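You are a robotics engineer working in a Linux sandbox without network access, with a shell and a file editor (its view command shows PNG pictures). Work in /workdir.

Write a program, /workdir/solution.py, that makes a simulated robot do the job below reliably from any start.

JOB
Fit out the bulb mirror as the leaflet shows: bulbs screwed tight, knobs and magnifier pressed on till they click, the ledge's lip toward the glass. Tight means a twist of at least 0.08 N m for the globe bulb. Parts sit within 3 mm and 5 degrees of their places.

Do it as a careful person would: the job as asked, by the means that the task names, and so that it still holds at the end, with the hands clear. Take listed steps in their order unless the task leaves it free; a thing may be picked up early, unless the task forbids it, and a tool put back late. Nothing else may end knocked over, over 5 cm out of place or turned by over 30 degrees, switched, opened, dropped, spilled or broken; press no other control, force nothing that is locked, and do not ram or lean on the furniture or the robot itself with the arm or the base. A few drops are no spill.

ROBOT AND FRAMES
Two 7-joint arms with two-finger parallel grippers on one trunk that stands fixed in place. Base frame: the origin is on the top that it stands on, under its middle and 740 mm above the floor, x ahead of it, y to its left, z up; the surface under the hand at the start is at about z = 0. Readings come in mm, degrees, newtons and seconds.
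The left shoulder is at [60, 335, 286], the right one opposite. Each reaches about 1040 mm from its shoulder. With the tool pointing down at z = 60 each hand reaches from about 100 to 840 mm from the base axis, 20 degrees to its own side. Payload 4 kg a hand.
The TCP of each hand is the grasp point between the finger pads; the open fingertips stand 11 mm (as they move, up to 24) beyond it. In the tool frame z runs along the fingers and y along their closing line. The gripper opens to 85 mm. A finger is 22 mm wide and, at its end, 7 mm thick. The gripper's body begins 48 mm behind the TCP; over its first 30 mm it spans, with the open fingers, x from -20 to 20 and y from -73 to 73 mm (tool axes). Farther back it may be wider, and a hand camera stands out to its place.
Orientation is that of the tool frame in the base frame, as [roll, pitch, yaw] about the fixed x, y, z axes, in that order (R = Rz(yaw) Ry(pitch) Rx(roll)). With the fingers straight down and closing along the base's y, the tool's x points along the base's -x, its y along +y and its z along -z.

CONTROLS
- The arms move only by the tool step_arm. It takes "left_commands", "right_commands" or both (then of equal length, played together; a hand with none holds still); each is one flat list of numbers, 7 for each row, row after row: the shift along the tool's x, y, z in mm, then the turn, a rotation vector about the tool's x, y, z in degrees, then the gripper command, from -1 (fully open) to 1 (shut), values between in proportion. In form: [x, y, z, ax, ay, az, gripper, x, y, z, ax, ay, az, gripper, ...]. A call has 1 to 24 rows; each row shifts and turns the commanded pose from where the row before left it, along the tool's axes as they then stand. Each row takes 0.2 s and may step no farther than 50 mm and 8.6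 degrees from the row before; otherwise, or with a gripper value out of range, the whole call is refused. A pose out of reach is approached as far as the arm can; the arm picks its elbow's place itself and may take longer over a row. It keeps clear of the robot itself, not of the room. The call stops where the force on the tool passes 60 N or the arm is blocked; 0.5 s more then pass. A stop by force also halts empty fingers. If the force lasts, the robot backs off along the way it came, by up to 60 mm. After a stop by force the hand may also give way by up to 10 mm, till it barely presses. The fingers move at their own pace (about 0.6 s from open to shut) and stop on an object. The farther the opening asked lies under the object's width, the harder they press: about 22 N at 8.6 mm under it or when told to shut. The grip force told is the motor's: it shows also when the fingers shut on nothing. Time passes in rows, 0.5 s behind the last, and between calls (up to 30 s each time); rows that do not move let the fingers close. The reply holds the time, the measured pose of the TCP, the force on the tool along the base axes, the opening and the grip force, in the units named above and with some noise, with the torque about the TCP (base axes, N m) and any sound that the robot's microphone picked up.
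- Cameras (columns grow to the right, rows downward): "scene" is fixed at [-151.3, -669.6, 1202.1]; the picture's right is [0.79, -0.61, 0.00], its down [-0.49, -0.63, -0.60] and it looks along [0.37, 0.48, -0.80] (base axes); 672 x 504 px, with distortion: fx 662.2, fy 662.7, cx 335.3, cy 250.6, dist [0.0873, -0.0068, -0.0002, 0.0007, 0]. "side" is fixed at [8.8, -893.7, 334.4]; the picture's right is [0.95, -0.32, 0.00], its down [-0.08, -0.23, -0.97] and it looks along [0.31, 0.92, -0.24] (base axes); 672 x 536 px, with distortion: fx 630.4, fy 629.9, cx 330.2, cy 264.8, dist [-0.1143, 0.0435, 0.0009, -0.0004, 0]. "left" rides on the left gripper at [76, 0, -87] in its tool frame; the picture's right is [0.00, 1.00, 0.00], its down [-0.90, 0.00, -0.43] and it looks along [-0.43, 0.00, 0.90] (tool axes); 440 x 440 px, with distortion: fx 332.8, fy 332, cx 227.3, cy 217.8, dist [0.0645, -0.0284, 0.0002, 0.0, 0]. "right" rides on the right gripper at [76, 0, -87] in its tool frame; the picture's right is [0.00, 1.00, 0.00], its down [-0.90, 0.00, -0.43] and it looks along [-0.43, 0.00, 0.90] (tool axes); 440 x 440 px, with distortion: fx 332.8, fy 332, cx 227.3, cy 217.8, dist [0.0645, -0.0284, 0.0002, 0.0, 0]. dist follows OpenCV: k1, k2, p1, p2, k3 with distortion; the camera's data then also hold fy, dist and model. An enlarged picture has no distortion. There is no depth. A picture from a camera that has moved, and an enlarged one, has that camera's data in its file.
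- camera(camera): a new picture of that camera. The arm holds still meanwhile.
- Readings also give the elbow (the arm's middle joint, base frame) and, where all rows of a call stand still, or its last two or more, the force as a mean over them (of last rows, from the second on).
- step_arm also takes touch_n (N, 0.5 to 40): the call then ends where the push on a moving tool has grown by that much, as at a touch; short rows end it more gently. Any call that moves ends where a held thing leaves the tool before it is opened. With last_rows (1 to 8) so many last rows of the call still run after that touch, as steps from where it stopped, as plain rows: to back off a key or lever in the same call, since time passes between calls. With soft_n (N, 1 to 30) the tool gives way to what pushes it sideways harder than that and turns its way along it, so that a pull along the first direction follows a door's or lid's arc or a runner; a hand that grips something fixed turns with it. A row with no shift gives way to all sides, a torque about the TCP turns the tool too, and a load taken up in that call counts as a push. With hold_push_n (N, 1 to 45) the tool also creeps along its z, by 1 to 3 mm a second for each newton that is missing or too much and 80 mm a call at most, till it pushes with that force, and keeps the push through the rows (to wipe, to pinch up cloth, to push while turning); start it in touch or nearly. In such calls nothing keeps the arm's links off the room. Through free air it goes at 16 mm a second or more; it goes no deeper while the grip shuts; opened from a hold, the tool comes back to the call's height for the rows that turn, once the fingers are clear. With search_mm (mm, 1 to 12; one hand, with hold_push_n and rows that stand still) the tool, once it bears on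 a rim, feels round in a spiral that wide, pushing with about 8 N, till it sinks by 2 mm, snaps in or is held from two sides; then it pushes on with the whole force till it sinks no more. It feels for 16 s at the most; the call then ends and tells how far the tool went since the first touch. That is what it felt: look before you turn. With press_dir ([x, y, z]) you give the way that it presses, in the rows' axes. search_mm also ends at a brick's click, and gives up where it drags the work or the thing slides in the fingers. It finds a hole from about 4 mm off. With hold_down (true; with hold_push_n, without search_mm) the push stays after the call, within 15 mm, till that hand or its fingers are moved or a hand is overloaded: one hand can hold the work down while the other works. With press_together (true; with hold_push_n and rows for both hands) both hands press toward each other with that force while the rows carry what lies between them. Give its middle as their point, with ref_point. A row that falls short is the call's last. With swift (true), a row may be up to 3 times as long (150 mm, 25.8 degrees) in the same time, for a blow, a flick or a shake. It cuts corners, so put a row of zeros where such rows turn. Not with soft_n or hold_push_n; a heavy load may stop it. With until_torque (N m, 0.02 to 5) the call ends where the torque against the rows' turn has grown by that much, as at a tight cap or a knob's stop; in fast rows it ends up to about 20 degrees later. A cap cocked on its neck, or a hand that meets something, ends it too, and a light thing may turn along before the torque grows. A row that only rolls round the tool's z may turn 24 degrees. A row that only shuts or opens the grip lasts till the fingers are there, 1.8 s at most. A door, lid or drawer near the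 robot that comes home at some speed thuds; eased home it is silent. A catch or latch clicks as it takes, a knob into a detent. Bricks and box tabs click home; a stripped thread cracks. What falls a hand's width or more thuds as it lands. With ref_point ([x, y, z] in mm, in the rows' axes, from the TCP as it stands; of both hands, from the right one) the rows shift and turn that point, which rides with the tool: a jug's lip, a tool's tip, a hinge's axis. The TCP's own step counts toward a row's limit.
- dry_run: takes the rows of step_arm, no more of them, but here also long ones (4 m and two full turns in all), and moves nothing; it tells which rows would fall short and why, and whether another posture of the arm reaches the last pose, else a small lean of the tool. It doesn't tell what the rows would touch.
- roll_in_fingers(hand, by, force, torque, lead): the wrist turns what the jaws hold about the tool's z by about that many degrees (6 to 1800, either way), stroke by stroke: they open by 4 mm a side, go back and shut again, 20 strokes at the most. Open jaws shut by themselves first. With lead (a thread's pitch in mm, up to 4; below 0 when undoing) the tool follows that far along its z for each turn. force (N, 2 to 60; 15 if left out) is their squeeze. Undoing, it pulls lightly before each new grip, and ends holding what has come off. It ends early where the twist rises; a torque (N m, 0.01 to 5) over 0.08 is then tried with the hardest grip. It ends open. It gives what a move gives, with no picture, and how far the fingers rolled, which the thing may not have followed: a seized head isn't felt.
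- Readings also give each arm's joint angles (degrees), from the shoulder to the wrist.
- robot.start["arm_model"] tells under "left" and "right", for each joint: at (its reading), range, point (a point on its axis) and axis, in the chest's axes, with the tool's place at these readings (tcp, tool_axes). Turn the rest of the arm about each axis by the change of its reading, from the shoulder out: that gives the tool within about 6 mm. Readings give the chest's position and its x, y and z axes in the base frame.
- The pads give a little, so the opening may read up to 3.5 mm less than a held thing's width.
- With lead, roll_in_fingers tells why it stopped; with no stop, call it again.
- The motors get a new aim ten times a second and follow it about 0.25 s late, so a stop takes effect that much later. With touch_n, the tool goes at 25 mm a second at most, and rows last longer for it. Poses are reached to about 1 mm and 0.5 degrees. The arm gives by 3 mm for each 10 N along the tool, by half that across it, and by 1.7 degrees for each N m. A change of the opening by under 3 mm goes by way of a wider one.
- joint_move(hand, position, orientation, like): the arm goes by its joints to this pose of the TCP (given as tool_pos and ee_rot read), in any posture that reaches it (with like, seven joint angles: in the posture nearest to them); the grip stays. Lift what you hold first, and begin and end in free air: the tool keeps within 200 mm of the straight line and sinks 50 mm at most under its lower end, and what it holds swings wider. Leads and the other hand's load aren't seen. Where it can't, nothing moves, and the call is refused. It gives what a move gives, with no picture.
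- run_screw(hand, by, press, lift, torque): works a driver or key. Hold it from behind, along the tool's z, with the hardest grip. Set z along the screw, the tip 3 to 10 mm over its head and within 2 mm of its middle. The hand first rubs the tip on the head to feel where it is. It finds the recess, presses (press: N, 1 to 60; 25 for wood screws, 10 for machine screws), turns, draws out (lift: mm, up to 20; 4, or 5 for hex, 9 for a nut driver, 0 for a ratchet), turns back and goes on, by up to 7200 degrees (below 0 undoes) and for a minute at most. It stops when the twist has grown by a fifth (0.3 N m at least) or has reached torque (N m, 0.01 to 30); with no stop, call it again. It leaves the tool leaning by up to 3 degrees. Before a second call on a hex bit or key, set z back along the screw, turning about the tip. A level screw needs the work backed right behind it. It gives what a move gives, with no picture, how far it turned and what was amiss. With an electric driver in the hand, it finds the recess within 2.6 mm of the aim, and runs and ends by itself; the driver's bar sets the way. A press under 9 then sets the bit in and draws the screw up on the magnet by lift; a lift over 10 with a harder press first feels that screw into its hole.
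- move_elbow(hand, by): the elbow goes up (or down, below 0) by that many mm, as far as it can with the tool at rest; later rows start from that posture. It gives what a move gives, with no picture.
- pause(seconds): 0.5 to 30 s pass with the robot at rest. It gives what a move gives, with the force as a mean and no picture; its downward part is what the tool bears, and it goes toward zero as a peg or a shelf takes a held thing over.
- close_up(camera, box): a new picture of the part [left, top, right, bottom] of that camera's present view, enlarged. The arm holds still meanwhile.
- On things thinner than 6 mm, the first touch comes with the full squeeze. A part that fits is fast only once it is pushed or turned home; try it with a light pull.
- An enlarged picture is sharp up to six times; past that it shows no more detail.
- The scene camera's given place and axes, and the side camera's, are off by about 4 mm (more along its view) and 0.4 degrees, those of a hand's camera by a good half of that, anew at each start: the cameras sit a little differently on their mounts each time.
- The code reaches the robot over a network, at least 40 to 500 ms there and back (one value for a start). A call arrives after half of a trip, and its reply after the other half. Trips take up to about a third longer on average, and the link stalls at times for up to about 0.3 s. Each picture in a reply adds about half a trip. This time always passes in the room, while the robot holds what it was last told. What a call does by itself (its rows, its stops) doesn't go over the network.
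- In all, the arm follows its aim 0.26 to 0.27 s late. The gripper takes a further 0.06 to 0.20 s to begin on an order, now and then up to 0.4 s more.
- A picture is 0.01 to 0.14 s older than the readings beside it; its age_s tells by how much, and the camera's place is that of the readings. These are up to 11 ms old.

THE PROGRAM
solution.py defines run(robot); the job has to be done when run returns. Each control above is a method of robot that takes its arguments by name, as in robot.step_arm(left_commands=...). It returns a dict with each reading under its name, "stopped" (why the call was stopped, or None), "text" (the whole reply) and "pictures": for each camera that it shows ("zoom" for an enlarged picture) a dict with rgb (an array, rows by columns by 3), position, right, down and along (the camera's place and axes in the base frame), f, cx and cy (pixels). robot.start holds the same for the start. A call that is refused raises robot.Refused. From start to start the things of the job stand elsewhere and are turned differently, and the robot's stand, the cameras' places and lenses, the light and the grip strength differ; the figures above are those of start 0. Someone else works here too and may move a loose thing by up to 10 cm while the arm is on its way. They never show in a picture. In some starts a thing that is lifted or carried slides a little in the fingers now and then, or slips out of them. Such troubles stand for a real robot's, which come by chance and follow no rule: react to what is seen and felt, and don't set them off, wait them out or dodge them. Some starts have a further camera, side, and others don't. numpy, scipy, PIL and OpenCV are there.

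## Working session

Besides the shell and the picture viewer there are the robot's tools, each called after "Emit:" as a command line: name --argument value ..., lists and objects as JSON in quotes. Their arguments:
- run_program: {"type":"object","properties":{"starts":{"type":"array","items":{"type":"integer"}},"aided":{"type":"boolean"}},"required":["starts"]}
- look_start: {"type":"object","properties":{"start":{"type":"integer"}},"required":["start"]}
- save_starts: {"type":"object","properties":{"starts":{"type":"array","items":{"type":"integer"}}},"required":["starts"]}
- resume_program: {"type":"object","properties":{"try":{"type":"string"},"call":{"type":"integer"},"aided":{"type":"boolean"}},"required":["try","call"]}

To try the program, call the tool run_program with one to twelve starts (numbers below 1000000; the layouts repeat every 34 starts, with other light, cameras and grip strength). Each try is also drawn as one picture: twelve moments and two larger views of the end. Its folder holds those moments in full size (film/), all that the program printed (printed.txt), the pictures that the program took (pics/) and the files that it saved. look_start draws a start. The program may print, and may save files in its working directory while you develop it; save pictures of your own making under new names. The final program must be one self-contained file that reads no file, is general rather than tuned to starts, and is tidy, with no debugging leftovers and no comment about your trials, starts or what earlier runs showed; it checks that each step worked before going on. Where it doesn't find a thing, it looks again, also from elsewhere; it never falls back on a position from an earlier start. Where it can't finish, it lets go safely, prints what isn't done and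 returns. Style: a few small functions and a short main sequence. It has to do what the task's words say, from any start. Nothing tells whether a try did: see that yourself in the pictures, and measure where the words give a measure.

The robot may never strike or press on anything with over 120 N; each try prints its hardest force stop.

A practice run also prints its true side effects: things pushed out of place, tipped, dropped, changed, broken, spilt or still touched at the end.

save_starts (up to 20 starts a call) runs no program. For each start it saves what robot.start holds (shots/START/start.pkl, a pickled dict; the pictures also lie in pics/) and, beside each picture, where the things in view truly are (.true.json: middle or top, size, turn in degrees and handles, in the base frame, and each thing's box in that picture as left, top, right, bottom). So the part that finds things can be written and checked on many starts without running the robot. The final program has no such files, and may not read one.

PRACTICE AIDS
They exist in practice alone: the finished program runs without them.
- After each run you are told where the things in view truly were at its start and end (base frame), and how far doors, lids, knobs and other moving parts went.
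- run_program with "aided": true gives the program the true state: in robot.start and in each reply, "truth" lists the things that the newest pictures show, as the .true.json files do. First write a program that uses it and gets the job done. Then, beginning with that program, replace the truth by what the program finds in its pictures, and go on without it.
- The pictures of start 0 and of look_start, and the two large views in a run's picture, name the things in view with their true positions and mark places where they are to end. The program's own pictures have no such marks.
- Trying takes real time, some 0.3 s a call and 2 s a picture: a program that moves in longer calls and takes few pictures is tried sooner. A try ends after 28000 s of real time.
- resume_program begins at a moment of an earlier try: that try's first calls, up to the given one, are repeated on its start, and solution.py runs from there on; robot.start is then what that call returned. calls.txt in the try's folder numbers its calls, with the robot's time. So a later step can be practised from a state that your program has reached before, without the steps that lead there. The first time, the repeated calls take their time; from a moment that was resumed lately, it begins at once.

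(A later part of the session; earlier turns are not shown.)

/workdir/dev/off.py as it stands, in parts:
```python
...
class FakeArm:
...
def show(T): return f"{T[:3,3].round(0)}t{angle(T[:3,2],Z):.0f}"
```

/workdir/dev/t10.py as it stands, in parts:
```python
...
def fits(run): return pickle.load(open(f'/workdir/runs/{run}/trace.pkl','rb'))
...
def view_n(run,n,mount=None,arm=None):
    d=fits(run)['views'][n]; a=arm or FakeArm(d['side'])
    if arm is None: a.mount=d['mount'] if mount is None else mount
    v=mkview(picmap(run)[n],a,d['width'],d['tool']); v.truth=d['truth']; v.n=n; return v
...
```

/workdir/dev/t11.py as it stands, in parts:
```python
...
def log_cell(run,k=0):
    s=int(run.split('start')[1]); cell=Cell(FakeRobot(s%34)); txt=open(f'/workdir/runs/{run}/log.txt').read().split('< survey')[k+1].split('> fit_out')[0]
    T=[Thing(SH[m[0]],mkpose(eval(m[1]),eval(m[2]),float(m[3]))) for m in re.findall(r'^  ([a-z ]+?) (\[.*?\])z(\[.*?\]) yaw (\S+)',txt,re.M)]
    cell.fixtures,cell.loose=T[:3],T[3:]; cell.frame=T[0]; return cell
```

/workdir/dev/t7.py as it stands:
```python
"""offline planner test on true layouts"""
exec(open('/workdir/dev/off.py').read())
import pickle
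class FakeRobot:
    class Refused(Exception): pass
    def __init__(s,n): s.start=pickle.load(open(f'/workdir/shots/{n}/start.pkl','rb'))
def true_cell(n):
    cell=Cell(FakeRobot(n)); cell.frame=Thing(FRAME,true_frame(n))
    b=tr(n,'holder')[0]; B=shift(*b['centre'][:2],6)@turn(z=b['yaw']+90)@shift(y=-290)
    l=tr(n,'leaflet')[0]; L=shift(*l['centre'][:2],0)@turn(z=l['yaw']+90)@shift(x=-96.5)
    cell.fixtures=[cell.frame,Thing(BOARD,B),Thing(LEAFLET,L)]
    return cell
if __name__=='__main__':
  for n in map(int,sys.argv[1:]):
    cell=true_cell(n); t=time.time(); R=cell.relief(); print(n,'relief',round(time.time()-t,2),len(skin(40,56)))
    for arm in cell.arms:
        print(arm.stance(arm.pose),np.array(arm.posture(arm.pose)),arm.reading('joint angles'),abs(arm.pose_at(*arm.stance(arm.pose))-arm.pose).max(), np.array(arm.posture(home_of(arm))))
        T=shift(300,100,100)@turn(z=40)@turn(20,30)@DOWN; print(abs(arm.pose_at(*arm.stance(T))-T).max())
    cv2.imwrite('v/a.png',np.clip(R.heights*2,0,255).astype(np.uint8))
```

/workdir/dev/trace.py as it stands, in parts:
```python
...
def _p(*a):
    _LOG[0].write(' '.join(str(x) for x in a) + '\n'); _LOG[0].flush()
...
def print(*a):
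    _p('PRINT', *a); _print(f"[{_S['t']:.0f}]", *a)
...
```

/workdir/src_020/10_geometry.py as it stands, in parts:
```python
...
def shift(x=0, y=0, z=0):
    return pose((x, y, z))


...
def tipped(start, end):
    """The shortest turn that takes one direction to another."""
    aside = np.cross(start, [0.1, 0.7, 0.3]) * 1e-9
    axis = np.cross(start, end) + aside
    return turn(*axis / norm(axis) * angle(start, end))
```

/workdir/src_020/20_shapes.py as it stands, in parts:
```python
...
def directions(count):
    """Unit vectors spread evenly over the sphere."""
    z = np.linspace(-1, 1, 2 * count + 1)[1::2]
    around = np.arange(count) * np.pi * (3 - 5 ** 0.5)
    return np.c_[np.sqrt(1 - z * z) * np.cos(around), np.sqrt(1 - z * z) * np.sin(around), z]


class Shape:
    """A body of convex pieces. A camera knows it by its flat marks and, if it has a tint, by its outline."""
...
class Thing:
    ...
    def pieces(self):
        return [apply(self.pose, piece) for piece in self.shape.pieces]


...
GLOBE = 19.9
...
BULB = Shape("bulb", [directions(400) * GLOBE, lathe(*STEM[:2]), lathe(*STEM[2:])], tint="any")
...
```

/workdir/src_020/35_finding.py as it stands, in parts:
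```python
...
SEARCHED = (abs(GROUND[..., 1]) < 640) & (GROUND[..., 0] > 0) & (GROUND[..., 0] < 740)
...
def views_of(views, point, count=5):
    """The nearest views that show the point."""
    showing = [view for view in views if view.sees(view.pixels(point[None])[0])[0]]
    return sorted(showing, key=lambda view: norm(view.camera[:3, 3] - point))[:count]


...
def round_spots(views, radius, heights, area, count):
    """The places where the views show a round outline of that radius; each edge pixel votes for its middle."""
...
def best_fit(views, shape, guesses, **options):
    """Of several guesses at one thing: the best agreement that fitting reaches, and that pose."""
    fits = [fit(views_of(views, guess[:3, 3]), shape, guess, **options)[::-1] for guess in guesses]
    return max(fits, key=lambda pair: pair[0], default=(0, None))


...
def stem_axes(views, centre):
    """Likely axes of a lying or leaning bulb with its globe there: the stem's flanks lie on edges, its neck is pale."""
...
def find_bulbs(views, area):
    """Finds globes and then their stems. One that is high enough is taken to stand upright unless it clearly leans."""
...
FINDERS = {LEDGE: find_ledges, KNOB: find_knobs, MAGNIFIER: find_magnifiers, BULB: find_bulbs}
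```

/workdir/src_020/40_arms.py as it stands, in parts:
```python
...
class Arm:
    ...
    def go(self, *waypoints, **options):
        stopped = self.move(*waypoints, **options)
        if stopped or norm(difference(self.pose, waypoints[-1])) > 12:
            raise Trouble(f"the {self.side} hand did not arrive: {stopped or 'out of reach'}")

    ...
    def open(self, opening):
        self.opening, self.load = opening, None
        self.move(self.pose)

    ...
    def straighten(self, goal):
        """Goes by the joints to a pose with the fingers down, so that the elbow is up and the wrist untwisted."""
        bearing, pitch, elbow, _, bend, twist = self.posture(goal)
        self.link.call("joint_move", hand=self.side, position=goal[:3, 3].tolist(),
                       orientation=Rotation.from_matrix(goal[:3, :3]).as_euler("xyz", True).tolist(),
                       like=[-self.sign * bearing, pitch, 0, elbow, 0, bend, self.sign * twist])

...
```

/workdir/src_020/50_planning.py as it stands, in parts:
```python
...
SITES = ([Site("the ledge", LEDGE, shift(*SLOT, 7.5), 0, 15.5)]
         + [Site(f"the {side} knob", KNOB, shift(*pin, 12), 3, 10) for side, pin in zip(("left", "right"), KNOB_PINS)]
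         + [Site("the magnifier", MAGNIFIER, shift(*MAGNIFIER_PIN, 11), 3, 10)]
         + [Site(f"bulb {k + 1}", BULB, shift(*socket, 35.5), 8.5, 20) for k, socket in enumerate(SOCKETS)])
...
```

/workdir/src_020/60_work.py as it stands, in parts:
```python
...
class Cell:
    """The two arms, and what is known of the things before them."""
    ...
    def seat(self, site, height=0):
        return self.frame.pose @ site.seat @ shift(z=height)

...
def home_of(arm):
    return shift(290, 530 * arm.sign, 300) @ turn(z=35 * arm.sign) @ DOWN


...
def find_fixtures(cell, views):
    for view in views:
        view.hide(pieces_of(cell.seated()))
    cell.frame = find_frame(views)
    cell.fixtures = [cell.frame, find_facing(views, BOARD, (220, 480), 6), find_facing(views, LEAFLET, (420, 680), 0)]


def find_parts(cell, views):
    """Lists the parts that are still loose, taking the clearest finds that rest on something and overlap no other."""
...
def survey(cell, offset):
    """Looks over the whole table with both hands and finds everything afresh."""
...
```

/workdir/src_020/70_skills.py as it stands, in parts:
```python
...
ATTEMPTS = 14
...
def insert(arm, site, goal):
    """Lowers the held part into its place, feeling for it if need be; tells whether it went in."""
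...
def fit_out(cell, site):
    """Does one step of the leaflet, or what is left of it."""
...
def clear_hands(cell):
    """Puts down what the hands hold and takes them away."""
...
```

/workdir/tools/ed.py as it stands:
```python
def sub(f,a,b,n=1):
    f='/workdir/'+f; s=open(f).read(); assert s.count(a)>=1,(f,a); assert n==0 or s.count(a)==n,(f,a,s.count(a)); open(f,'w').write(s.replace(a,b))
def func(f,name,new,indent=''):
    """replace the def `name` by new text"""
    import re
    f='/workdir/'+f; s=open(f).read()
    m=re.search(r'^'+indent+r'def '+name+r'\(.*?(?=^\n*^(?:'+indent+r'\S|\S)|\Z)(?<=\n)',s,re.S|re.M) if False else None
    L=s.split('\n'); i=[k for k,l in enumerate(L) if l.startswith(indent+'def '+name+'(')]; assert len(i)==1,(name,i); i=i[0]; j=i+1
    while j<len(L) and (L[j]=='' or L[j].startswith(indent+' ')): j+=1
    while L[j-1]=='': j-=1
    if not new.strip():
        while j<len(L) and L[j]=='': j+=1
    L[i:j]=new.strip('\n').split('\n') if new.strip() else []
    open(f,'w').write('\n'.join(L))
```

```bash
cd /workdir && cat dev/trace.py dev/cap.py dev/t14.py dev/t10.py tools/ov.sh tools/tr.sh; ls runs/020_start200; df -h /workdir | tail -1
```

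```text
# ======== dev tracing (not part of the final program)
import sys, time, json, traceback, pickle
np.set_printoptions(precision=1, suppress=True, linewidth=200)
_LOG = []
def _p(*a):
    _LOG[0].write(' '.join(str(x) for x in a) + '\n'); _LOG[0].flush()
_S = dict(n=0, t=0, truth=[], link=None, depth=0)
def _v(a, d=1): return '[' + ','.join(f'{x:.{d}f}' for x in np.ravel(a)) + ']'
def _T(T): return f'{_v(T[:3,3])}z{_v(T[:3,2],2)}'
_call = Link.call
def _traced_call(self, control, **k):
    _S['n'] += 1; _S['link'] = self
    try: r = _call(self, control, **k)
    except Trouble as e:
        _p('   !', control, e); raise
    _S['t'] = self.readings['time']
    if r.get('truth') is not None and control == 'close_up': _S['truth'] = r['truth']
    side = k.get('hand') or k.get('camera') or ('left' if 'left_commands' in k else 'right')
    R = self.readings
    extra = [l[:110] for l in r['text'].split('\n') if not l.startswith(('left_', 'right_', 'chest', 'time')) and 'joints allow' not in l and l]
    if control == 'dry_run':
        if 'every row is in reach' not in r['text']: _p(f"    #{_S['n']} dry {side[0]} NO", r['text'][:260].replace('\n', ' '))
        return r
    opts = {a: b for a, b in k.items() if a in ('touch_n', 'hold_push_n', 'search_mm', 'by', 'soft_n')}
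    if control == 'close_up': extra = ''
    rows = len(k.get(side + '_commands', [])) // 7
    _p(f"    #{_S['n']} {R['time']:.1f} {side[0]} {control[:5]}{rows or ''} {opts or ''} p={R[side+'_tool_pos']} r={R[side+'_ee_rot']} F={R[side+'_wrist_force']} M={R[side+'_wrist_torque']} w={R[side+'_width']} J={_v(R[side+'_joint angles'],0)} {extra or ''}".replace(', ', ','))
    return r
Link.call = _traced_call
def _truth(name, near):
    ts = [t for t in _S['truth'] if t['name'].endswith(name) and 'centre' in t]
    if not ts: return 'no truth'
    t = min(ts, key=lambda t: norm(np.array(t['centre']) - near))
    return f"true {t['centre']} yaw {t['yaw']} T{t['tilt']} err {_v(near - np.array(t['centre']))}"
_MID = {'bulb': (0, 0, -16), 'ledge': (0, 4.5, 0), 'frame': (0, -5, -11)}
def _thing(shape, T):
    return f"{shape.name} {_T(T)} T{angle(T[:3,2],Z):.1f} " + _truth(shape.name, apply(T, _MID.get(shape.name, (0, 0, 0))))
def _wrap(name, after=None, before=None):
    f = globals()[name]
    def g(*a, **k):
        t = time.process_time()
        _p(f"> {name} t={_S['t']:.0f} #{_S['n']}", before(*a) if before else '')
        try: r = f(*a, **k)
        except Trouble as e:
            _p(f"< {name} TROUBLE {e}"); raise
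        if after: _p(f"< {name} cpu {time.process_time()-t:.1f}", after(r, *a))
        return r
    globals()[name] = g
_fit = fit
def fit(views, shape, guess, *a, **k):
    where, ag = _fit(views, shape, guess, *a, **k)
    if sys._getframe(1).f_code.co_name not in ('<listcomp>', 'best_fit'):
        _p(f"  fit[{sys._getframe(1).f_code.co_name}] ag={ag:.2f} d={_v(difference(guess, where))}", _thing(shape, where))
        _S.setdefault('fits', []).append(dict(n=_S['n'], by=sys._getframe(1).f_code.co_name, shape=shape.name, guess=guess, where=where, views=[(v.n, v.tool, v.arm.mount, v.arm.side, v.width) for v in views]))
    return where, ag
_init = View.__init__
def _vinit(self, picture, arm):
    _init(self, picture, arm); self.n = _S['n']; self.width = arm.width
    _S.setdefault('views', {})[self.n] = dict(tool=self.tool, side=arm.side, width=arm.width, mount=arm.mount, truth=_S['truth'])
View.__init__ = _vinit
_wrap('survey', lambda r, cell, o: '\n'.join([''] + [f"  mount {a.side} {_v(a.mount,2)}" for a in cell.arms] + [f"  {t.shape.name} {_T(t.pose)} yaw {np.degrees(np.arctan2(t.pose[1,0],t.pose[0,0])):.1f}" for t in cell.fixtures + cell.loose]))
_wrap('fit_out', lambda r, *a: 'DONE ' + a[1].name, lambda cell, site: site.name)
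_wrap('inspect', lambda r, cell, part: _thing(part.shape, part.pose), lambda cell, part: _T(part.pose))
_wrap('plan', lambda r, cell, part, site: [f"{w.pick.arm.side[0]} {w.cost:.1f} w{w.pick.grip.width} lean{lean_of(part.pose@w.pick.grip.pose):.0f} rel{lean_of(w.pick.grip.pose):.0f} {'direct' if w.take is w.pick else 'move' if w.take is None else 'hand'}" for w in r[:2]])
_wrap('insert', lambda r, arm, site, goal: f"in={r} off={_v(arm.pose[:3,3]-goal[:3,3])}", lambda arm, site, goal: _T(goal))
_wrap('misfit', lambda r, cell, site: _v(r))
for _n in ('watch', 'pick_up', 'hand_over', 'place', 'press', 'screw', 'set_down', 'clear_hands'): _wrap(_n)
_agreement = agreement
def agreement(views, shape, where):
    ag = _agreement(views, shape, where)
    if sys._getframe(1).f_code.co_name not in ('fit',): _p(f"  agreement[{sys._getframe(1).f_code.co_name}] {ag:.2f}", _thing(shape, where))
    return ag
_print = print
def print(*a):
    _p('PRINT', *a); _print(f"[{_S['t']:.0f}]", *a)
_run = run
def run(robot):
    _LOG.append(open('log.txt', 'w'))
    try: _run(robot)
    except Exception:
        _p(traceback.format_exc()); _print(traceback.format_exc()[-600:])
    pickle.dump({k: _S.get(k) for k in ('fits', 'views')}, open('trace.pkl', 'wb'))


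# ======== dev: few attempts
ATTEMPTS = 6
exec(open('/workdir/dev/t11.py').read())
def survey_views(run,k=0):
    txt=open(f'/workdir/runs/{run}/log.txt').read().split('> survey')[k+1]; body,res=txt.split('< survey',1)
    arms={s:FakeArm(s) for s in('left','right')}
    V=[view_n(run,int(n),arm=arms[fits(run)['views'][int(n)]['side']]) for n in re.findall(r'#(\d+) \S+ [lr] close',body)]
    for s,m in re.findall(r'mount (\w+) (\[.*?\])',res)[:2]: arms[s].mount=np.array(eval(m))
    return V
exec(open('/workdir/dev/off.py').read())
import pickle,functools
@functools.lru_cache(None)
def fits(run): return pickle.load(open(f'/workdir/runs/{run}/trace.pkl','rb'))
@functools.lru_cache(None)
def picmap(run):
    fs=sorted(glob.glob(f'/workdir/runs/{run}/pics/*_zoom.png'),key=lambda f:int(os.path.basename(f).split('_')[0]))
    return dict(zip(sorted(fits(run)['views']),fs))
def view_n(run,n,mount=None,arm=None):
    d=fits(run)['views'][n]; a=arm or FakeArm(d['side'])
    if arm is None: a.mount=d['mount'] if mount is None else mount
    v=mkview(picmap(run)[n],a,d['width'],d['tool']); v.truth=d['truth']; v.n=n; return v
def views_for(run,F): return [view_n(run,n,mount) for n,tool,mount,side,width in F['views']]
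def grid(ims,cols,size,out='v/a.png'):
    ims=[cv2.resize(i,(size,size),interpolation=cv2.INTER_AREA) for i in ims]
    while len(ims)%cols: ims.append(np.zeros_like(ims[0]))
    cv2.imwrite(out,np.vstack([np.hstack(ims[j:j+cols]) for j in range(0,len(ims),cols)]))
#!/bin/bash
# overview of a traced run
grep -v "^    #\|^  work\|^  leafl\|^  mount\|^> watch\|^> plan\|^> misfit\|screw skipped\|^> inspect\|^< fit_out\|^> clear\|^> pick_up\|^> insert\|^> place" /workdir/runs/$1/log.txt | cut -c1-${2:-190}
#!/bin/bash
# context of each trouble in a run: tools/tr.sh 017_start102 [lines] [width]
grep -v "^  work\|^  leafl\|^  mount\|^> watch\|^> plan\|^> inspect" /workdir/runs/$1/log.txt | sed 's/ J=\[[^]]*\]//; s/; the commanded pose.*//' | grep -B${2:-10} "^< fit_out TROUBLE" | cut -c1-${3:-215}
calls.txt
film
film.png
log.txt
pics
printed.txt
solution.py
trace.pkl
/dev/vda        252G  4.2G   77G   6% /
```

```bash
cd /workdir && tools/ov.sh 020_start200 200 | tail -60; cat dev/off.py dev/t11.py
```

```text
  fit[pick_up] ag=0.03 d=[-0.2,0.7,0.0,-0.2,-0.1,0.0] bulb [171.4,383.5,57.5]z[0.02,-0.01,1.00] T1.1 true [201.0, 399.0, 24.0] yaw 126.0 T73 err [-29.8,-15.3,17.5]
< pick_up TROUBLE the bulb is no longer where it was
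PRINT Looking again, as the bulb is no longer where it was.
> survey t=1468 #612 
  fit[find_large] ag=0.88 d=[0.9,1.2,-0.4,-0.1,-0.2,0.6] frame [278.5,-45.8,39.3]z[-0.00,-0.00,1.00] T0.2 true [283.0, -45.0, 29.0] yaw 98.0 T0 err [0.4,-0.0,-0.7]
  fit[find_large] ag=0.24 d=[-1.5,-9.5,0.5,0.1,0.1,-1.1] frame [280.0,-45.0,40.2]z[-0.00,-0.00,1.00] T0.1 true [283.0, -45.0, 29.0] yaw 98.0 T0 err [-7.9,-0.6,0.2]
  fit[find_large] ag=0.88 d=[-0.0,0.0,-0.0,-0.0,-0.1,-0.0] frame [278.4,-45.8,39.3]z[-0.00,-0.00,1.00] T0.3 true [283.0, -45.0, 29.0] yaw 98.0 T0 err [0.4,-0.0,-0.7]
  fit[find_large] ag=0.46 d=[-3.2,-0.0,-0.1,-0.1,0.4,0.0] frame [277.9,-42.0,39.3]z[-0.00,0.00,1.00] T0.3 true [283.0, -45.0, 29.0] yaw 98.0 T0 err [-0.1,3.7,-0.7]
  fit[find_large] ag=0.87 d=[-2.1,-1.1,-0.0,-0.0,0.0,0.0] work board [313.9,4.9,6.0]z[0.00,0.00,1.00] T0.0 true [313.0, 5.0, 8.0] yaw -90.0 T0 err [0.9,-0.1,-2.0]
  fit[find_large] ag=0.32 d=[-6.0,-1.3,0.0,-0.0,-0.0,-0.1] work board [328.0,4.7,6.0]z[-0.00,0.00,1.00] T0.0 true [313.0, 5.0, 8.0] yaw -90.0 T0 err [15.0,-0.3,-2.0]
  fit[find_large] ag=0.26 d=[-8.0,-1.4,0.0,-0.0,-0.0,0.3] work board [254.0,4.6,6.0]z[-0.00,0.00,1.00] T0.0 true [313.0, 5.0, 8.0] yaw -90.0 T0 err [-59.0,-0.4,-2.0]
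  fit[find_large] ag=0.24 d=[8.4,-1.3,-0.0,-0.0,-0.0,1.4] work board [306.4,4.7,6.0]z[-0.00,0.00,1.00] T0.0 true [313.0, 5.0, 8.0] yaw -90.0 T0 err [-6.6,-0.3,-2.0]
  fit[find_large] ag=0.87 d=[-0.0,0.0,-0.0,-0.0,0.0,-0.0] work board [313.9,4.9,6.0]z[0.00,0.00,1.00] T0.0 true [313.0, 5.0, 8.0] yaw -90.0 T0 err [0.9,-0.1,-2.0]
  fit[find_large] ag=0.88 d=[-6.9,0.0,-0.0,-0.0,0.0,0.0] work board [314.0,4.9,6.0]z[0.00,0.00,1.00] T0.0 true [313.0, 5.0, 8.0] yaw -90.0 T0 err [1.0,-0.1,-2.0]
  fit[find_large] ag=0.48 d=[-5.3,0.5,-0.0,0.0,0.0,-0.3] leaflet [492.7,18.5,-0.0]z[0.00,-0.00,1.00] T0.0 true [593.0, 18.0, 133.0] yaw -90.0 T0 err [-100.3,0.5,-133.0]
  fit[find_large] ag=0.37 d=[-0.3,0.7,0.0,-0.0,0.0,-2.1] leaflet [491.7,-83.3,0.0]z[0.00,0.00,1.00] T0.0 true [593.0, 18.0, 133.0] yaw -90.0 T0 err [-101.3,-101.3,-133.0]
  fit[find_large] ag=0.31 d=[-6.1,-1.2,-0.0,0.0,0.0,0.9] leaflet [491.9,118.8,-0.0]z[0.00,-0.00,1.00] T0.0 true [593.0, 18.0, 133.0] yaw -90.0 T0 err [-101.1,100.8,-133.0]
  fit[find_large] ag=0.42 d=[4.8,-0.7,-0.0,-0.0,0.0,0.1] leaflet [484.8,17.3,-0.0]z[0.00,0.00,1.00] T0.0 true [593.0, 18.0, 133.0] yaw -90.0 T0 err [-108.2,-0.7,-133.0]
  fit[find_large] ag=0.47 d=[0.0,-0.0,-0.0,-0.0,0.0,0.0] leaflet [492.7,18.5,-0.0]z[0.00,0.00,1.00] T0.0 true [593.0, 18.0, 133.0] yaw -90.0 T0 err [-100.3,0.5,-133.0]
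  fit[find_large] ag=0.71 d=[-1.6,0.5,0.0,0.0,-0.0,0.3] leaflet [498.1,18.9,0.0]z[-0.00,-0.00,1.00] T0.0 true [593.0, 18.0, 133.0] yaw -90.0 T0 err [-94.9,0.9,-133.0]
  fit[find_large] ag=0.87 d=[1.2,-0.3,-0.3,-0.0,-0.1,0.6] frame [278.5,-45.7,39.4]z[0.00,-0.00,1.00] T0.1 true [283.0, -45.0, 29.0] yaw 98.0 T0 err [0.5,0.0,-0.6]
  fit[find_large] ag=0.27 d=[-1.2,-8.3,-0.1,-0.2,-0.0,0.2] frame [279.9,-45.6,39.6]z[0.00,0.00,1.00] T0.2 true [283.0, -45.0, 29.0] yaw 98.0 T0 err [-8.1,-1.3,-0.4]
  fit[find_large] ag=0.86 d=[-0.0,0.0,0.0,0.0,-0.0,-0.0] frame [278.5,-45.8,39.4]z[0.00,-0.00,1.00] T0.1 true [283.0, -45.0, 29.0] yaw 98.0 T0 err [0.5,-0.0,-0.6]
  fit[find_large] ag=0.50 d=[-3.7,0.0,-0.5,0.2,0.7,0.1] frame [278.0,-42.5,38.8]z[0.00,0.01,1.00] T0.7 true [283.0, -45.0, 29.0] yaw 98.0 T0 err [-0.1,3.2,-1.2]
  fit[find_large] ag=0.87 d=[-2.2,-1.1,-0.0,-0.0,-0.0,0.0] work board [313.8,4.9,6.0]z[-0.00,0.00,1.00] T0.0 true [313.0, 5.0, 8.0] yaw -90.0 T0 err [0.8,-0.1,-2.0]
  fit[find_large] ag=0.33 d=[-6.1,-1.3,-0.0,-0.0,0.0,-0.1] work board [327.9,4.7,6.0]z[0.00,0.00,1.00] T0.0 true [313.0, 5.0, 8.0] yaw -90.0 T0 err [14.9,-0.3,-2.0]
  fit[find_large] ag=0.25 d=[-8.0,-1.4,-0.0,-0.0,0.0,0.3] work board [254.0,4.6,6.0]z[0.00,0.00,1.00] T0.0 true [313.0, 5.0, 8.0] yaw -90.0 T0 err [-59.0,-0.4,-2.0]
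  fit[find_large] ag=0.25 d=[8.4,-1.5,-0.0,-0.0,0.0,1.4] work board [306.4,4.5,6.0]z[0.00,0.00,1.00] T0.0 true [313.0, 5.0, 8.0] yaw -90.0 T0 err [-6.6,-0.5,-2.0]
  fit[find_large] ag=0.87 d=[-0.0,0.0,-0.0,-0.0,-0.0,-0.0] work board [313.7,4.9,6.0]z[-0.00,0.00,1.00] T0.0 true [313.0, 5.0, 8.0] yaw -90.0 T0 err [0.7,-0.1,-2.0]
  fit[find_large] ag=0.87 d=[-6.4,0.0,-0.0,-0.0,0.0,0.1] work board [314.4,4.9,6.0]z[0.00,0.00,1.00] T0.0 true [313.0, 5.0, 8.0] yaw -90.0 T0 err [1.4,-0.1,-2.0]
  fit[find_large] ag=0.56 d=[-5.3,0.6,-0.0,-0.0,0.0,-0.3] leaflet [492.7,18.6,-0.0]z[0.00,0.00,1.00] T0.0 true [593.0, 18.0, 133.0] yaw -90.0 T0 err [-100.3,0.6,-133.0]
  fit[find_large] ag=0.39 d=[-2.1,0.1,-0.0,-0.0,0.0,-1.6] leaflet [489.9,-83.9,-0.0]z[0.00,0.00,1.00] T0.0 true [593.0, 18.0, 133.0] yaw -90.0 T0 err [-103.1,-101.9,-133.0]
  fit[find_large] ag=0.39 d=[6.8,-1.2,-0.0,0.0,0.0,-0.7] leaflet [486.8,16.8,-0.0]z[0.00,-0.00,1.00] T0.0 true [593.0, 18.0, 133.0] yaw -90.0 T0 err [-106.2,-1.2,-133.0]
  fit[find_large] ag=0.40 d=[-6.2,-1.2,-0.0,0.0,0.0,0.8] leaflet [491.8,118.8,-0.0]z[0.00,-0.00,1.00] T0.0 true [593.0, 18.0, 133.0] yaw -90.0 T0 err [-101.2,100.8,-133.0]
  fit[find_large] ag=0.56 d=[0.2,0.1,-0.0,-0.0,0.0,0.0] leaflet [492.8,18.6,-0.0]z[0.00,0.00,1.00] T0.0 true [593.0, 18.0, 133.0] yaw -90.0 T0 err [-100.2,0.6,-133.0]
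  fit[find_large] ag=0.73 d=[-1.5,0.5,0.0,-0.0,-0.0,0.3] leaflet [498.2,19.0,0.0]z[-0.00,0.00,1.00] T0.0 true [593.0, 18.0, 133.0] yaw -90.0 T0 err [-94.8,1.0,-133.0]
Traceback (most recent call last):
  File "solution.py", line 1432, in run
    try: _run(robot)
         ~~~~^^^^^^^
  File "solution.py", line 1342, in run
    survey(cell, 30 * directions(ATTEMPTS)[attempt, :2] * bool(attempt))
    ~~~~~~^^^^^^^^^^^^^^^^^^^^^^^^^^^^^^^^^^^^^^^^^^^^^^^^^^^^^^^^^^^^^^
  File "solution.py", line 1396, in g
    try: r = f(*a, **k)
             ~^^^^^^^^^
  File "solution.py", line 1075, in survey
    find_parts(cell, views)
    ~~~~~~~~~~^^^^^^^^^^^^^
  File "solution.py", line 1052, in find_parts
    for agreeing, where in finder(views, SEARCHED) if agreeing > 0.4]
                           ~~~~~~^^^^^^^^^^^^^^^^^
  File "solution.py", line 549, in find_bulbs
    for axes in ([Z] * int(centre[2] > 47), stem_axes(views_of(views, centre, 9), centre)))
                                            ~~~~~~~~~^^^^^^^^^^^^^^^^^^^^^^^^^^^^^^^^^^^^
  File "solution.py", line 536, in stem_axes
    best = distinct([(merit[k], shift(*axes[k])) for k in np.argsort(-merit)[:300]], 0.2, axes=3)
                      ~~~~~^^^
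TypeError: 'int' object is not subscriptable

"""offline harness: loads src/ and run pictures"""
import sys,glob,json,os,time
sys.path.insert(0,'/workdir/tools')
from grid import load
from mont import mont
from lay import truth
_src=''.join(open(f).read() for f in sorted(glob.glob('/workdir/src/*.py')))
open('/tmp/sol_all.py','w').write(_src)
exec(compile(_src,'/tmp/sol_all.py','exec'))
np.set_printoptions(precision=2,suppress=True,linewidth=170)
_a=np.array([-0.4316,0,0.9021]); _CAM=pose((76,0,-87),np.c_[Y,np.cross(_a,Y),_a])
class FakeArm:
    def __init__(s,side): s.side=side; s.mount=np.zeros(6); s.width=85; s.pose=np.eye(4)
def mkview(f,arm,width=85,tool=None):
    p=load(f); g=pose(p['position'],np.c_[p['right'],p['down'],p['along']])
    arm.pose=g@inv(_CAM) if tool is None else tool; arm.width=width
    v=View(p,arm); v.file=f; return v
def run8(s):
    d=f'/workdir/runs/008_start{s}'; meta=json.load(open(d+'/meta.json')); arms={k:FakeArm(k) for k in('left','right')}; V=[]
    for f,m in zip(sorted(glob.glob(d+'/pics/*zoom.png')),meta):
        v=mkview(f,arms[m['side']],85,pose(m['p'],np.array(m['R']))); v.tag=m['tag']; V.append(v)
    return V,arms
def draw(view,items,s=2,span=None):
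    im=cv2.resize(view.tints['any'][...,::-1].astype(np.uint8),None,fx=s,fy=s,interpolation=cv2.INTER_CUBIC)
    cs,_=cv2.findContours(cv2.resize(view.free.astype(np.uint8),None,fx=s,fy=s,interpolation=cv2.INTER_NEAREST),cv2.RETR_LIST,cv2.CHAIN_APPROX_SIMPLE); cv2.drawContours(im,cs,-1,(255,255,0),1)
    for shape,T in items:
        M=inv(view.camera)@T
        P,t,_,c,_=edges(view,shape,M,span or 1)
        for u in view.pixels(P,M)[0]: cv2.circle(im,tuple(np.round((u+.5)*s-.5).astype(int)),1 if s>1 else 0,(0,200,0),-1)
        if span:
            for u in t[c>.5]: cv2.circle(im,tuple(np.round((u+.5)*s-.5).astype(int)),0,(0,0,255),-1)
    return im
def tr(s,name): return [t for t in truth(s%34) if t['name'].endswith(name)]
def true_frame(s):
    t=tr(s,'frame')[0]; return shift(*t['centre'][:2],40)@turn(z=t['yaw'])@shift(y=5)
def crop(view,items,P,half=60,size=220,span=None):
    px,d=view.pixels(np.array([P],float)); h=half*view.f/d[0]; s=4
    im=draw(view,items,s,span); c=(px[0]+.5)*s
    k=size/(2*h*s); M=np.array([[k,0,size/2-k*c[0]],[0,k,size/2-k*c[1]]])
    return cv2.warpAffine(im,M,(size,size),flags=cv2.INTER_AREA)
def show(T): return f"{T[:3,3].round(0)}t{angle(T[:3,2],Z):.0f}"
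"""rebuild a cell from a log"""
__name__='x'; exec(open('/workdir/dev/t7.py').read()); exec(open('/workdir/dev/t10.py').read().split('\n',1)[1])
import re
SH={s.name:s for s in (FRAME,BOARD,LEAFLET,KNOB,MAGNIFIER,BULB,LEDGE)}
def mkpose(p,z,yaw):
    z=unit(np.array(z,float)); h=np.array([np.cos(np.radians(yaw)),np.sin(np.radians(yaw)),0])
    x=unit(h-np.dot(h,z)*z) if abs(z[2])<0.7 else unit(h-Z*np.dot(h,z)/z[2])
    return pose(p,np.c_[x,np.cross(z,x),z])
def log_cell(run,k=0):
    s=int(run.split('start')[1]); cell=Cell(FakeRobot(s%34)); txt=open(f'/workdir/runs/{run}/log.txt').read().split('< survey')[k+1].split('> fit_out')[0]
    T=[Thing(SH[m[0]],mkpose(eval(m[1]),eval(m[2]),float(m[3]))) for m in re.findall(r'^  ([a-z ]+?) (\[.*?\])z(\[.*?\]) yaw (\S+)',txt,re.M)]
    cell.fixtures,cell.loose=T[:3],T[3:]; cell.frame=T[0]; return cell
```

```bash
cd /workdir && cat > dev/t23.py <<'EOF'
exec(open('/workdir/dev/t14.py').read())
run='020_start200'
txt=open(f'runs/{run}/log.txt').read()
parts=txt.split('> survey'); print(len(parts)-1,'surveys')
body=parts[-1]
arms={s:FakeArm(s) for s in('left','right')}
for s,m in re.findall(r'mount (\w+) (\[.*?\])',txt)[:2]: arms[s].mount=np.array(eval(m))
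V=[view_n(run,int(n),arm=arms[fits(run)['views'][int(n)]['side']]) for n in re.findall(r'#(\d+) \S+ [lr] close',body)]
cell=log_cell(run,0)
done=re.findall(r'DONE (.*)',txt); print(done)
cell.filled=[s for s in SITES if s.name in done]
find_fixtures(cell,V)
globe=Shape("globe", BULB.pieces[:1], tint="any")
for spot in round_spots(V, GLOBE, np.arange(18, 92, 6), SEARCHED, 30):
    ag,w=best_fit(V, globe, [spot], sigma=(5, 5, 8, 0.1, 0.1, 0.1))
    if ag>0.3: print(spot[:3,3],w[:3,3],round(ag,2),len(views_of(V,spot[:3,3],9)),len(views_of(V,w[:3,3],9)))
print([ (s.name,cell.seat(s)[:3,3]) for s in cell.filled])
print([(t['name'],t['centre']) for t in V[-1].truth if 'bulb' in t['name'] and 'centre' in t])
EOF
python3 dev/t23.py 2>&1 | tail -30
```

```text
2 surveys
['the ledge', 'the left knob', 'the right knob', 'the magnifier', 'bulb 1', 'bulb 2', 'bulb 3']
[492. 308.  54.] [491.65 309.08  50.43] 0.79 4 4
[136. 260.  54.] [137.05 259.44  51.84] 0.7 6 6
[176.  64.  54.] [176.25  65.46  53.45] 0.36 9 9
[240. 420.  30.] [237.42 419.62  25.54] 0.66 7 7
[180.  16.  36.] [178.73  13.09  34.09] 0.38 2 2
[ 220. -192.   24.] [ 216.22 -194.37   14.69] 0.38 3 2
[ 392. -168.   42.] [ 392.3  -170.14   44.98] 0.42 2 1
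[208.  20.  18.] [210.04  17.08  22.42] 0.35 2 0
[ 196. -212.   30.] [ 195.39 -211.01   32.03] 0.36 2 2
[392.  48.  18.] [386.02  47.98  17.31] 0.38 2 1
[ 384. -148.   48.] [ 384.83 -141.04   54.11] 0.38 2 4
[396. -52.  24.] [396.57 -50.73  35.52] 0.32 2 1
[164.  12.  30.] [163.94   9.92  36.39] 0.31 4 4
[('the ledge', array([386.35, -29.83,  46.91])), ('the left knob', array([ 397.32, -104.03,   51.27])), ('the right knob', array([375.38,  44.36,  51.55])), ('the magnifier', array([206.18,  -0.88,  50.5 ])), ('bulb 1', array([ 291.86, -170.21,   74.67])), ('bulb 2', array([ 371.  , -158.51,   74.67])), ('bulb 3', array([ 212.72, -181.91,   74.66]))]
[('bulb mirror frame', [283.0, -45.0, 29.0]), ('globe bulb', [136.0, 260.0, 35.0]), ('globe bulb', [224.0, 412.0, 22.0]), ('globe bulb', [491.0, 309.0, 35.0]), ('globe bulb', [212.0, -182.0, 59.0]), ('globe bulb', [370.0, -159.0, 59.0]), ('globe bulb', [291.0, -170.0, 59.0]), ('bulb mirror leaflet', [593.0, 18.0, 133.0]), ('bulb holder', [313.0, 295.0, 17.0])]
```

```bash
cd /workdir && for d in runs/020_*; do echo "$d: $(grep -c '^< fit_out cpu' $d/log.txt) done; $(grep '^PRINT' $d/log.txt | tr '\n' ' ' | cut -c1-200)"; done; tools/tr.sh 020_start174 8 200; echo; tools/tr.sh 020_start181 14 200
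```

```text
runs/020_start173: 10 done; PRINT The mirror is fitted out. 
runs/020_start174: 10 done; PRINT Looking again, as the bulb is no longer where it was. PRINT The mirror is fitted out. 
runs/020_start176: 10 done; PRINT The mirror is fitted out. 
runs/020_start180: 10 done; PRINT The mirror is fitted out. 
runs/020_start181: 10 done; PRINT Looking again, as the right hand missed the knob. PRINT The mirror is fitted out. 
runs/020_start190: 10 done; PRINT The mirror is fitted out. 
runs/020_start194: 10 done; PRINT The mirror is fitted out. 
runs/020_start196: 10 done; PRINT The mirror is fitted out. 
runs/020_start197: 10 done; PRINT The mirror is fitted out. 
runs/020_start198: 10 done; PRINT The mirror is fitted out. 
runs/020_start200: 7 done; PRINT Looking again, as the bulb is no longer where it was. 
runs/020_start203: 10 done; PRINT The mirror is fitted out. 
< inspect cpu 3.7 bulb [400.5,313.8,57.7]z[0.01,0.00,1.00] T0.6 true [400.0, 314.0, 41.0] yaw 17.0 T0 err [0.4,-0.3,0.7]
< plan cpu 7.8 ['l 0.1 w40 lean1 rel0 direct', 'l 0.1 w40 lean1 rel0 direct']
> pick_up t=927 #412 
    #413 938.5 r joint  p=[289.7,-530.2,300.5] r=[-180.0,0.3,-35.0] F=[0.0,0.0,-0.5] M=[-0.04,-0.02,0.03] w=85.3 
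    #415 942.0 l step_11  p=[400.4,313.4,134.8] r=[-179.8,0.7,19.5] F=[0.6,-0.4,-0.1] M=[-0.02,0.0,0.03] w=85.3 ['heard: thud']
    #416 942.0 l close  p=[400.4,313.4,134.8] r=[-179.8,0.7,19.5] F=[0.6,-0.4,-0.1] M=[-0.02,0.0,0.03] w=85.3 
  fit[pick_up] ag=0.03 d=[0.7,0.0,-0.0,0.0,-0.3,-0.0] bulb [401.3,313.8,57.7]z[0.00,0.00,1.00] T0.3 true [446.0, 319.0, 22.0] yaw 44.0 T73 err [-44.8,-5.3,19.7]
< pick_up TROUBLE the bulb is no longer where it was
< fit_out TROUBLE the bulb is no longer where it was

  fit[measure] ag=0.46 d=[0.4,0.4,0.6,4.2,6.0,-1.0] knob [451.7,-295.5,16.3]z[0.68,-0.68,0.27] T74.3 true [451.0, -294.0, 16.0] yaw -169.0 T0 err [0.7,-1.5,0.3]
< inspect cpu 2.8 knob [451.8,-295.0,16.5]z[-0.00,-0.00,1.00] T0.3 true [451.0, -294.0, 16.0] yaw -169.0 T0 err [0.8,-1.0,0.5]
< plan cpu 3.5 ['r 0.6 w28 lean0 rel0 direct', 'r 0.6 w28 lean0 rel0 direct']
> pick_up t=352 #152 
    #154 360.8 r step_11  p=[452.1,-297.1,104.7] r=[-179.9,0.2,-9.2] F=[-0.5,-0.8,1.1] M=[0.0,0.0,0.03] w=85.0 
    #155 360.8 r close  p=[452.1,-297.1,104.7] r=[-179.9,0.2,-9.2] F=[-0.5,-0.8,1.1] M=[0.0,0.0,0.03] w=85.0 
  fit[pick_up] ag=0.69 d=[0.3,-0.5,-0.1,0.5,0.7,0.1] knob [451.7,-294.4,16.4]z[-0.01,0.01,1.00] T0.8 true [451.0, -294.0, 16.0] yaw -169.0 T0 err [0.7,-0.4,0.4]
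    #156 362.6 r step_1  p=[452.1,-297.1,105.4] r=[-179.9,0.1,-9.2] F=[-0.2,0.3,0.5] M=[-0.02,0.0,-0.04] w=43.9 
    #157 363.7 r step_2  p=[451.3,-294.4,74.0] r=[-179.8,-0.4,-9.7] F=[-0.6,-0.1,-0.2] M=[0.0,-0.01,0.02] w=43.9 
    #158 366.1 r step_8 {'touch_n': 4} p=[451.0,-294.7,38.7] r=[-179.9,-0.3,-9.7] F=[-0.6,0.1,0.0] M=[0.01,0.05,0.01] w=43.9 
    #159 367.1 r step_1  p=[452.1,-294.9,33.9] r=[-179.8,-0.4,-9.2] F=[-0.1,-0.2,0.5] M=[0.01,0.02,-0.01] w=43.9 
    #160 368.9 r step_1  p=[452.3,-294.9,34.0] r=[-179.8,-0.4,-9.2] F=[0.5,0.4,0.2] M=[0.01,0.01,0.0] w=0.0 
    #161 370.3 r step_1  p=[452.3,-295.0,34.0] r=[-179.8,-0.4,-9.2] F=[0.0,0.0,-0.6] M=[0.01,0.03,-0.03] w=44.8 
< pick_up TROUBLE the right hand missed the knob
< fit_out TROUBLE the right hand missed the knob
```

View /workdir/runs/020_start180/film.png

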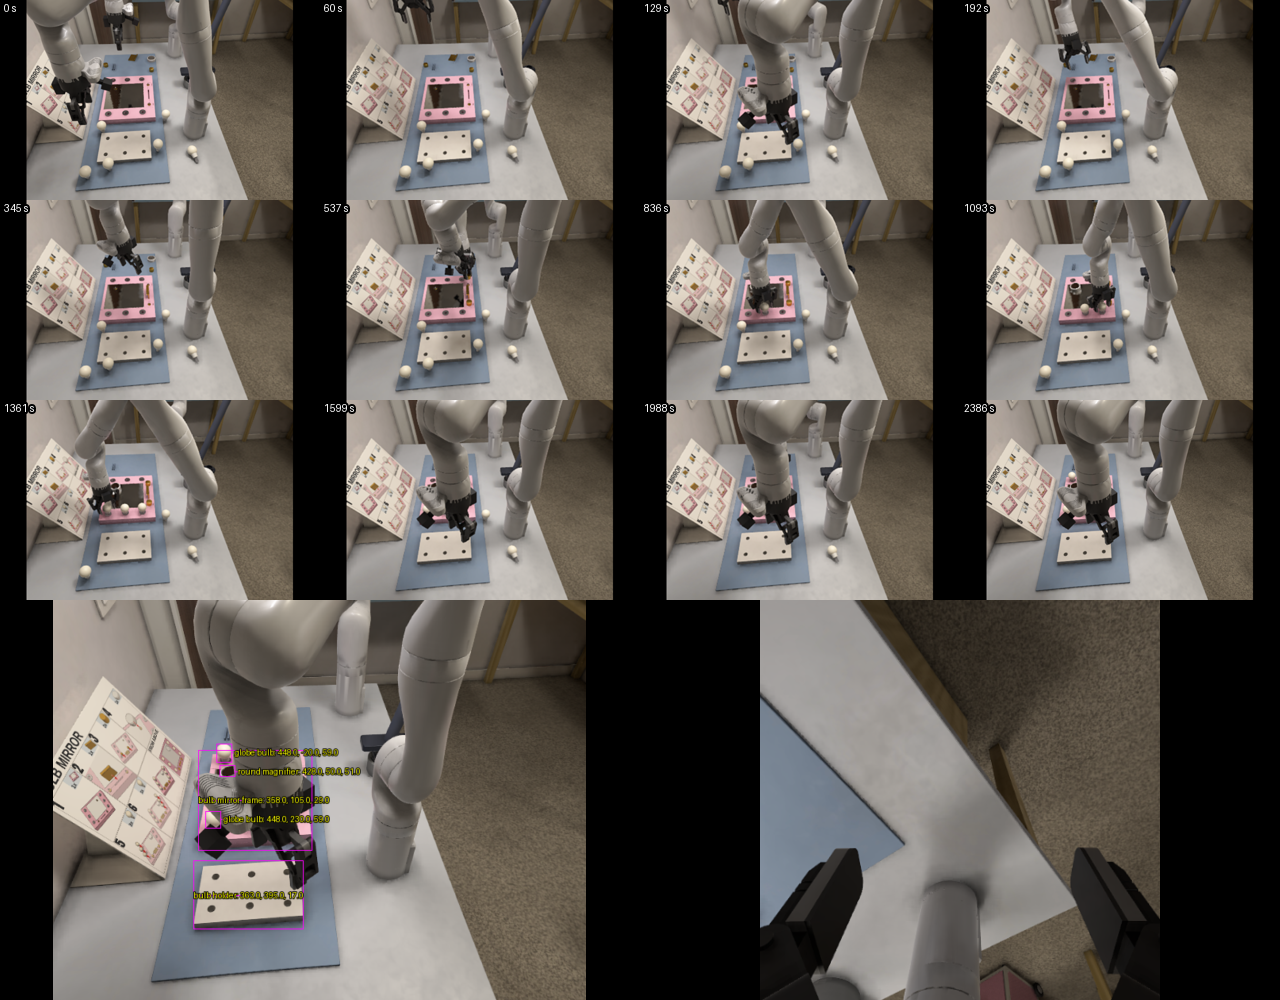

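```bash
cd /workdir && grep -A400 "missed the knob" runs/020_start181/log.txt | grep "^  knob\|< inspect" | head -4 | cut -c1-200
python3 - <<'EOF'
import sys; sys.path.insert(0,'tools')
from ed import sub, func
func('src/35_finding.py','find_bulbs','''def find_bulbs(views, area):
    """Finds globes and then their stems. One that is high enough is taken to stand upright unless it clearly leans."""
    globe, rated = Shape("globe", BULB.pieces[:1], tint="any"), []
    for spot in round_spots(views, GLOBE, np.arange(18, 92, 6), area, 30 if area is SEARCHED else 4):
        agreeing, where = best_fit(views, globe, [spot], sigma=(5, 5, 8, 0.1, 0.1, 0.1))
        centre, showing = where[:3, 3], views_of(views, where[:3, 3], 9)
        if agreeing > 0.3 and showing:
            upright, leaning = (best_fit(views, BULB, [shift(*centre) @ tipped(Z, axis) for axis in axes],
                                         sigma=(1, 1, 1, 3, 3, 3), spans=(2.5, 1.5, 1))
                                for axes in ([Z] * int(centre[2] > 47), stem_axes(showing, centre)))
            rated.append(leaning if leaning[0] > upright[0] + 0.08 else upright)
    return rated
''')
EOF
sed -n '/^def find_bulbs/,/^def hole_in/p' src/35_finding.py
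cat >> dev/t23.py <<'EOF'
find_parts(cell,V)
print([(t.shape.name,show(t.pose)) for t in cell.loose])
for shape,finder in FINDERS.items(): print(shape.name,[(round(a,2),show(w)) for a,w in finder(V,SEARCHED) if a>0.33])
EOF
python3 dev/t23.py 2>&1 | tail -5
```

```text
  knob [412.7,-343.4,15.1]z[-0.06,0.16,0.98] yaw 149.9
  knob [177.2,-251.1,16.8]z[-0.11,-0.03,0.99] yaw 173.9
< inspect cpu 3.5 knob [412.6,-342.8,16.6]z[-0.00,-0.00,1.00] T0.3 true [412.0, -342.0, 16.0] yaw -148.0 T0 err [0.6,-0.8,0.6]
< inspect cpu 2.5 knob [176.9,-250.9,16.5]z[-0.00,0.01,1.00] T0.5 true [176.0, -250.0, 16.0] yaw 115.0 T0 err [0.9,-0.9,0.5]
def find_bulbs(views, area):
    """Finds globes and then their stems. One that is high enough is taken to stand upright unless it clearly leans."""
    globe, rated = Shape("globe", BULB.pieces[:1], tint="any"), []
    for spot in round_spots(views, GLOBE, np.arange(18, 92, 6), area, 30 if area is SEARCHED else 4):
        agreeing, where = best_fit(views, globe, [spot], sigma=(5, 5, 8, 0.1, 0.1, 0.1))
        centre, showing = where[:3, 3], views_of(views, where[:3, 3], 9)
        if agreeing > 0.3 and showing:
            upright, leaning = (best_fit(views, BULB, [shift(*centre) @ tipped(Z, axis) for axis in axes],
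                                         sigma=(1, 1, 1, 3, 3, 3), spans=(2.5, 1.5, 1))
                                for axes in ([Z] * int(centre[2] > 47), stem_axes(showing, centre)))
            rated.append(leaning if leaning[0] > upright[0] + 0.08 else upright)
    return rated


def hole_in(views, face):
[('bulb', '[492. 309.  50.]t2'), ('bulb', '[137. 259.  52.]t1'), ('bulb', '[238. 420.  26.]t72')]
ledge []
knob []
magnifier [(np.float32(0.35), '[ 222. -194.   29.]t2'), (np.float32(0.37), '[229. 420.  23.]t10')]
bulb [(np.float32(0.77), '[492. 309.  50.]t2'), (np.float32(0.7), '[137. 259.  52.]t1'), (np.float32(0.68), '[238. 420.  26.]t72'), (np.float32(0.37), '[ 216. -194.   15.]t77'), (np.float32(0.36), '[ 393. -170.   45.]t67'), (np.float32(0.44), '[ 196. -211.   32.]t92'), (np.float32(0.34), '[385.  48.  17.]t93'), (np.float32(0.34), '[ 385. -141.   54.]t66'), (np.float32(0.37), '[164.  10.  37.]t53')]
```

```bash
cd /workdir && python3 - <<'EOF'
import sys; sys.path.insert(0,'tools')
from ed import sub, func
s=open('src/70_skills.py').read()
i=s.index('def run(robot):')
s=s[:i]+'''def spread_hands(cell):
    """Takes the hands from where they start to their sides of the table."""
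    for arm in cell.arms:
        with suppress(Trouble):
            arm.go(shift(-80, 60 * arm.sign, 90) @ arm.pose)
            arm.straighten(home_of(arm))


def run(robot):
    cell, left = Cell(robot), list(SITES)
    spread_hands(cell)
    for attempt in range(ATTEMPTS):
        try:
            survey(cell, 30 * directions(ATTEMPTS)[attempt, :2] * bool(attempt))
            while left:
                fit_out(cell, left[0])
                left.pop(0)
            break
        except Exception as trouble:  # a step that failed, or pictures on which a fit broke down
            print(f"Looking again: {trouble}.")
        finally:
            clear_hands(cell)
    print(f"Not done: {', '.join(site.name for site in left)}." if left else "The mirror is fitted out.")
'''
open('src/70_skills.py','w').write(s)
sub('dev/trace.py','''            _p(f"< {name} TROUBLE {e}"); raise
''','''            _p(f"< {name} TROUBLE {e}"); raise
        except Exception:
            _p(f"< {name} TROUBLE CRASH", traceback.format_exc()); raise
''')
EOF
cat tools/grid.py | head -40; cat tools/lay.py | head -20; ls shots/5 shots/5/pics
```

```text
import json,cv2,numpy as np,glob,sys
sys.path.insert(0,'/workdir/tools')
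from mont import mont
def load(f):
    p=json.load(open(f[:-4]+'.json')); p={k:(np.array(v) if isinstance(v,list) else v) for k,v in p.items()}
    p['bgr']=cv2.imread(f); p['rgb']=p['bgr'][...,::-1].copy(); return p
def proj(pic,P):
    d=np.asarray(P,float)-pic['position']; z=d@pic['along']
    return np.stack([pic['cx']+pic['f']*(d@pic['right'])/z,pic['cy']+pic['f']*(d@pic['down'])/z],-1)
def ortho(p,o,ex,ey,xr,yr,s,step=10,lab=2,gain=1.):
    """rectify plane; x to the right, y upward"""
    xs=np.arange(xr[0],xr[1],1/s); ys=np.arange(yr[1],yr[0],-1/s)
    X,Y=np.meshgrid(xs,ys); P=np.array(o)+X[...,None]*np.array(ex)+Y[...,None]*np.array(ey)
    uv=proj(p,P).astype(np.float32); im=cv2.remap(p['bgr'],uv[...,0],uv[...,1],cv2.INTER_CUBIC)
    im=(255*(im/255.)**(1/gain)).astype(np.uint8); g=im.copy()
    for x in range(int(np.ceil(xr[0]/step))*step,int(xr[1]),step):
        u=int(round((x-xr[0])*s)); cv2.line(g,(u,0),(u,9999),(0,255,0) if x%(step*lab) else (0,0,255),1)
    for y in range(int(np.ceil(yr[0]/step))*step,int(yr[1]),step):
        v=int(round((yr[1]-y)*s)); cv2.line(g,(0,v),(9999,v),(0,255,0) if y%(step*lab) else (0,0,255),1)
    im=cv2.addWeighted(im,.75,g,.25,0)
    for x in range(int(np.ceil(xr[0]/step/lab))*step*lab,int(xr[1]),step*lab): cv2.putText(im,str(x),(int((x-xr[0])*s)-8,12),0,.38,(255,0,0),1)
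    for y in range(int(np.ceil(yr[0]/step/lab))*step*lab,int(yr[1]),step*lab): cv2.putText(im,str(y),(0,int((yr[1]-y)*s)+4),0,.38,(255,0,0),1)
    return im
import json,pickle,glob,sys
def truth(s):
    T={}
    for f in glob.glob(f'/workdir/shots/{s}/pics/*.true.json'):
        for t in json.load(open(f))['things']:
            T[(t['name'],tuple(t.get('centre',t.get('top',[0]))))]=t
    return [t for k,t in sorted(T.items())]
if __name__=='__main__':
  for s in range(34):
    d=pickle.load(open(f'/workdir/shots/{s}/start.pkl','rb'))
    o=f"{s} {'S' if 'side' in d['pictures'] else '-'} "
    for t in truth(s):
        n=t['name'].split()[-1]
        if 'centre' not in t: o+=' '+n+'?'; continue
        c=[int(x) for x in t['centre']]
        if n in('bulb','knob','magnifier'): o+=f" {n[0]}{c}"+(f"T{t.get('tilt')}" if t.get('tilt') else '')
        elif n in ('frame','ledge','holder','leaflet','board'): o+=f" {n[:3]}{c}y{t.get('yaw',999):.0f}"+(f"T{t.get('tilt')}" if t.get('tilt') else '')
        else: o+=' '+n
    print(o.replace(', ',','))
shots/5:
pics
start.pkl

shots/5/pics:
000_left.json
000_left.png
000_left.true.json
000_right.json
000_right.png
000_right.true.json
000_scene.json
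000_scene.png
000_scene.true.json
000_side.json
000_side.png
000_side.true.json
```

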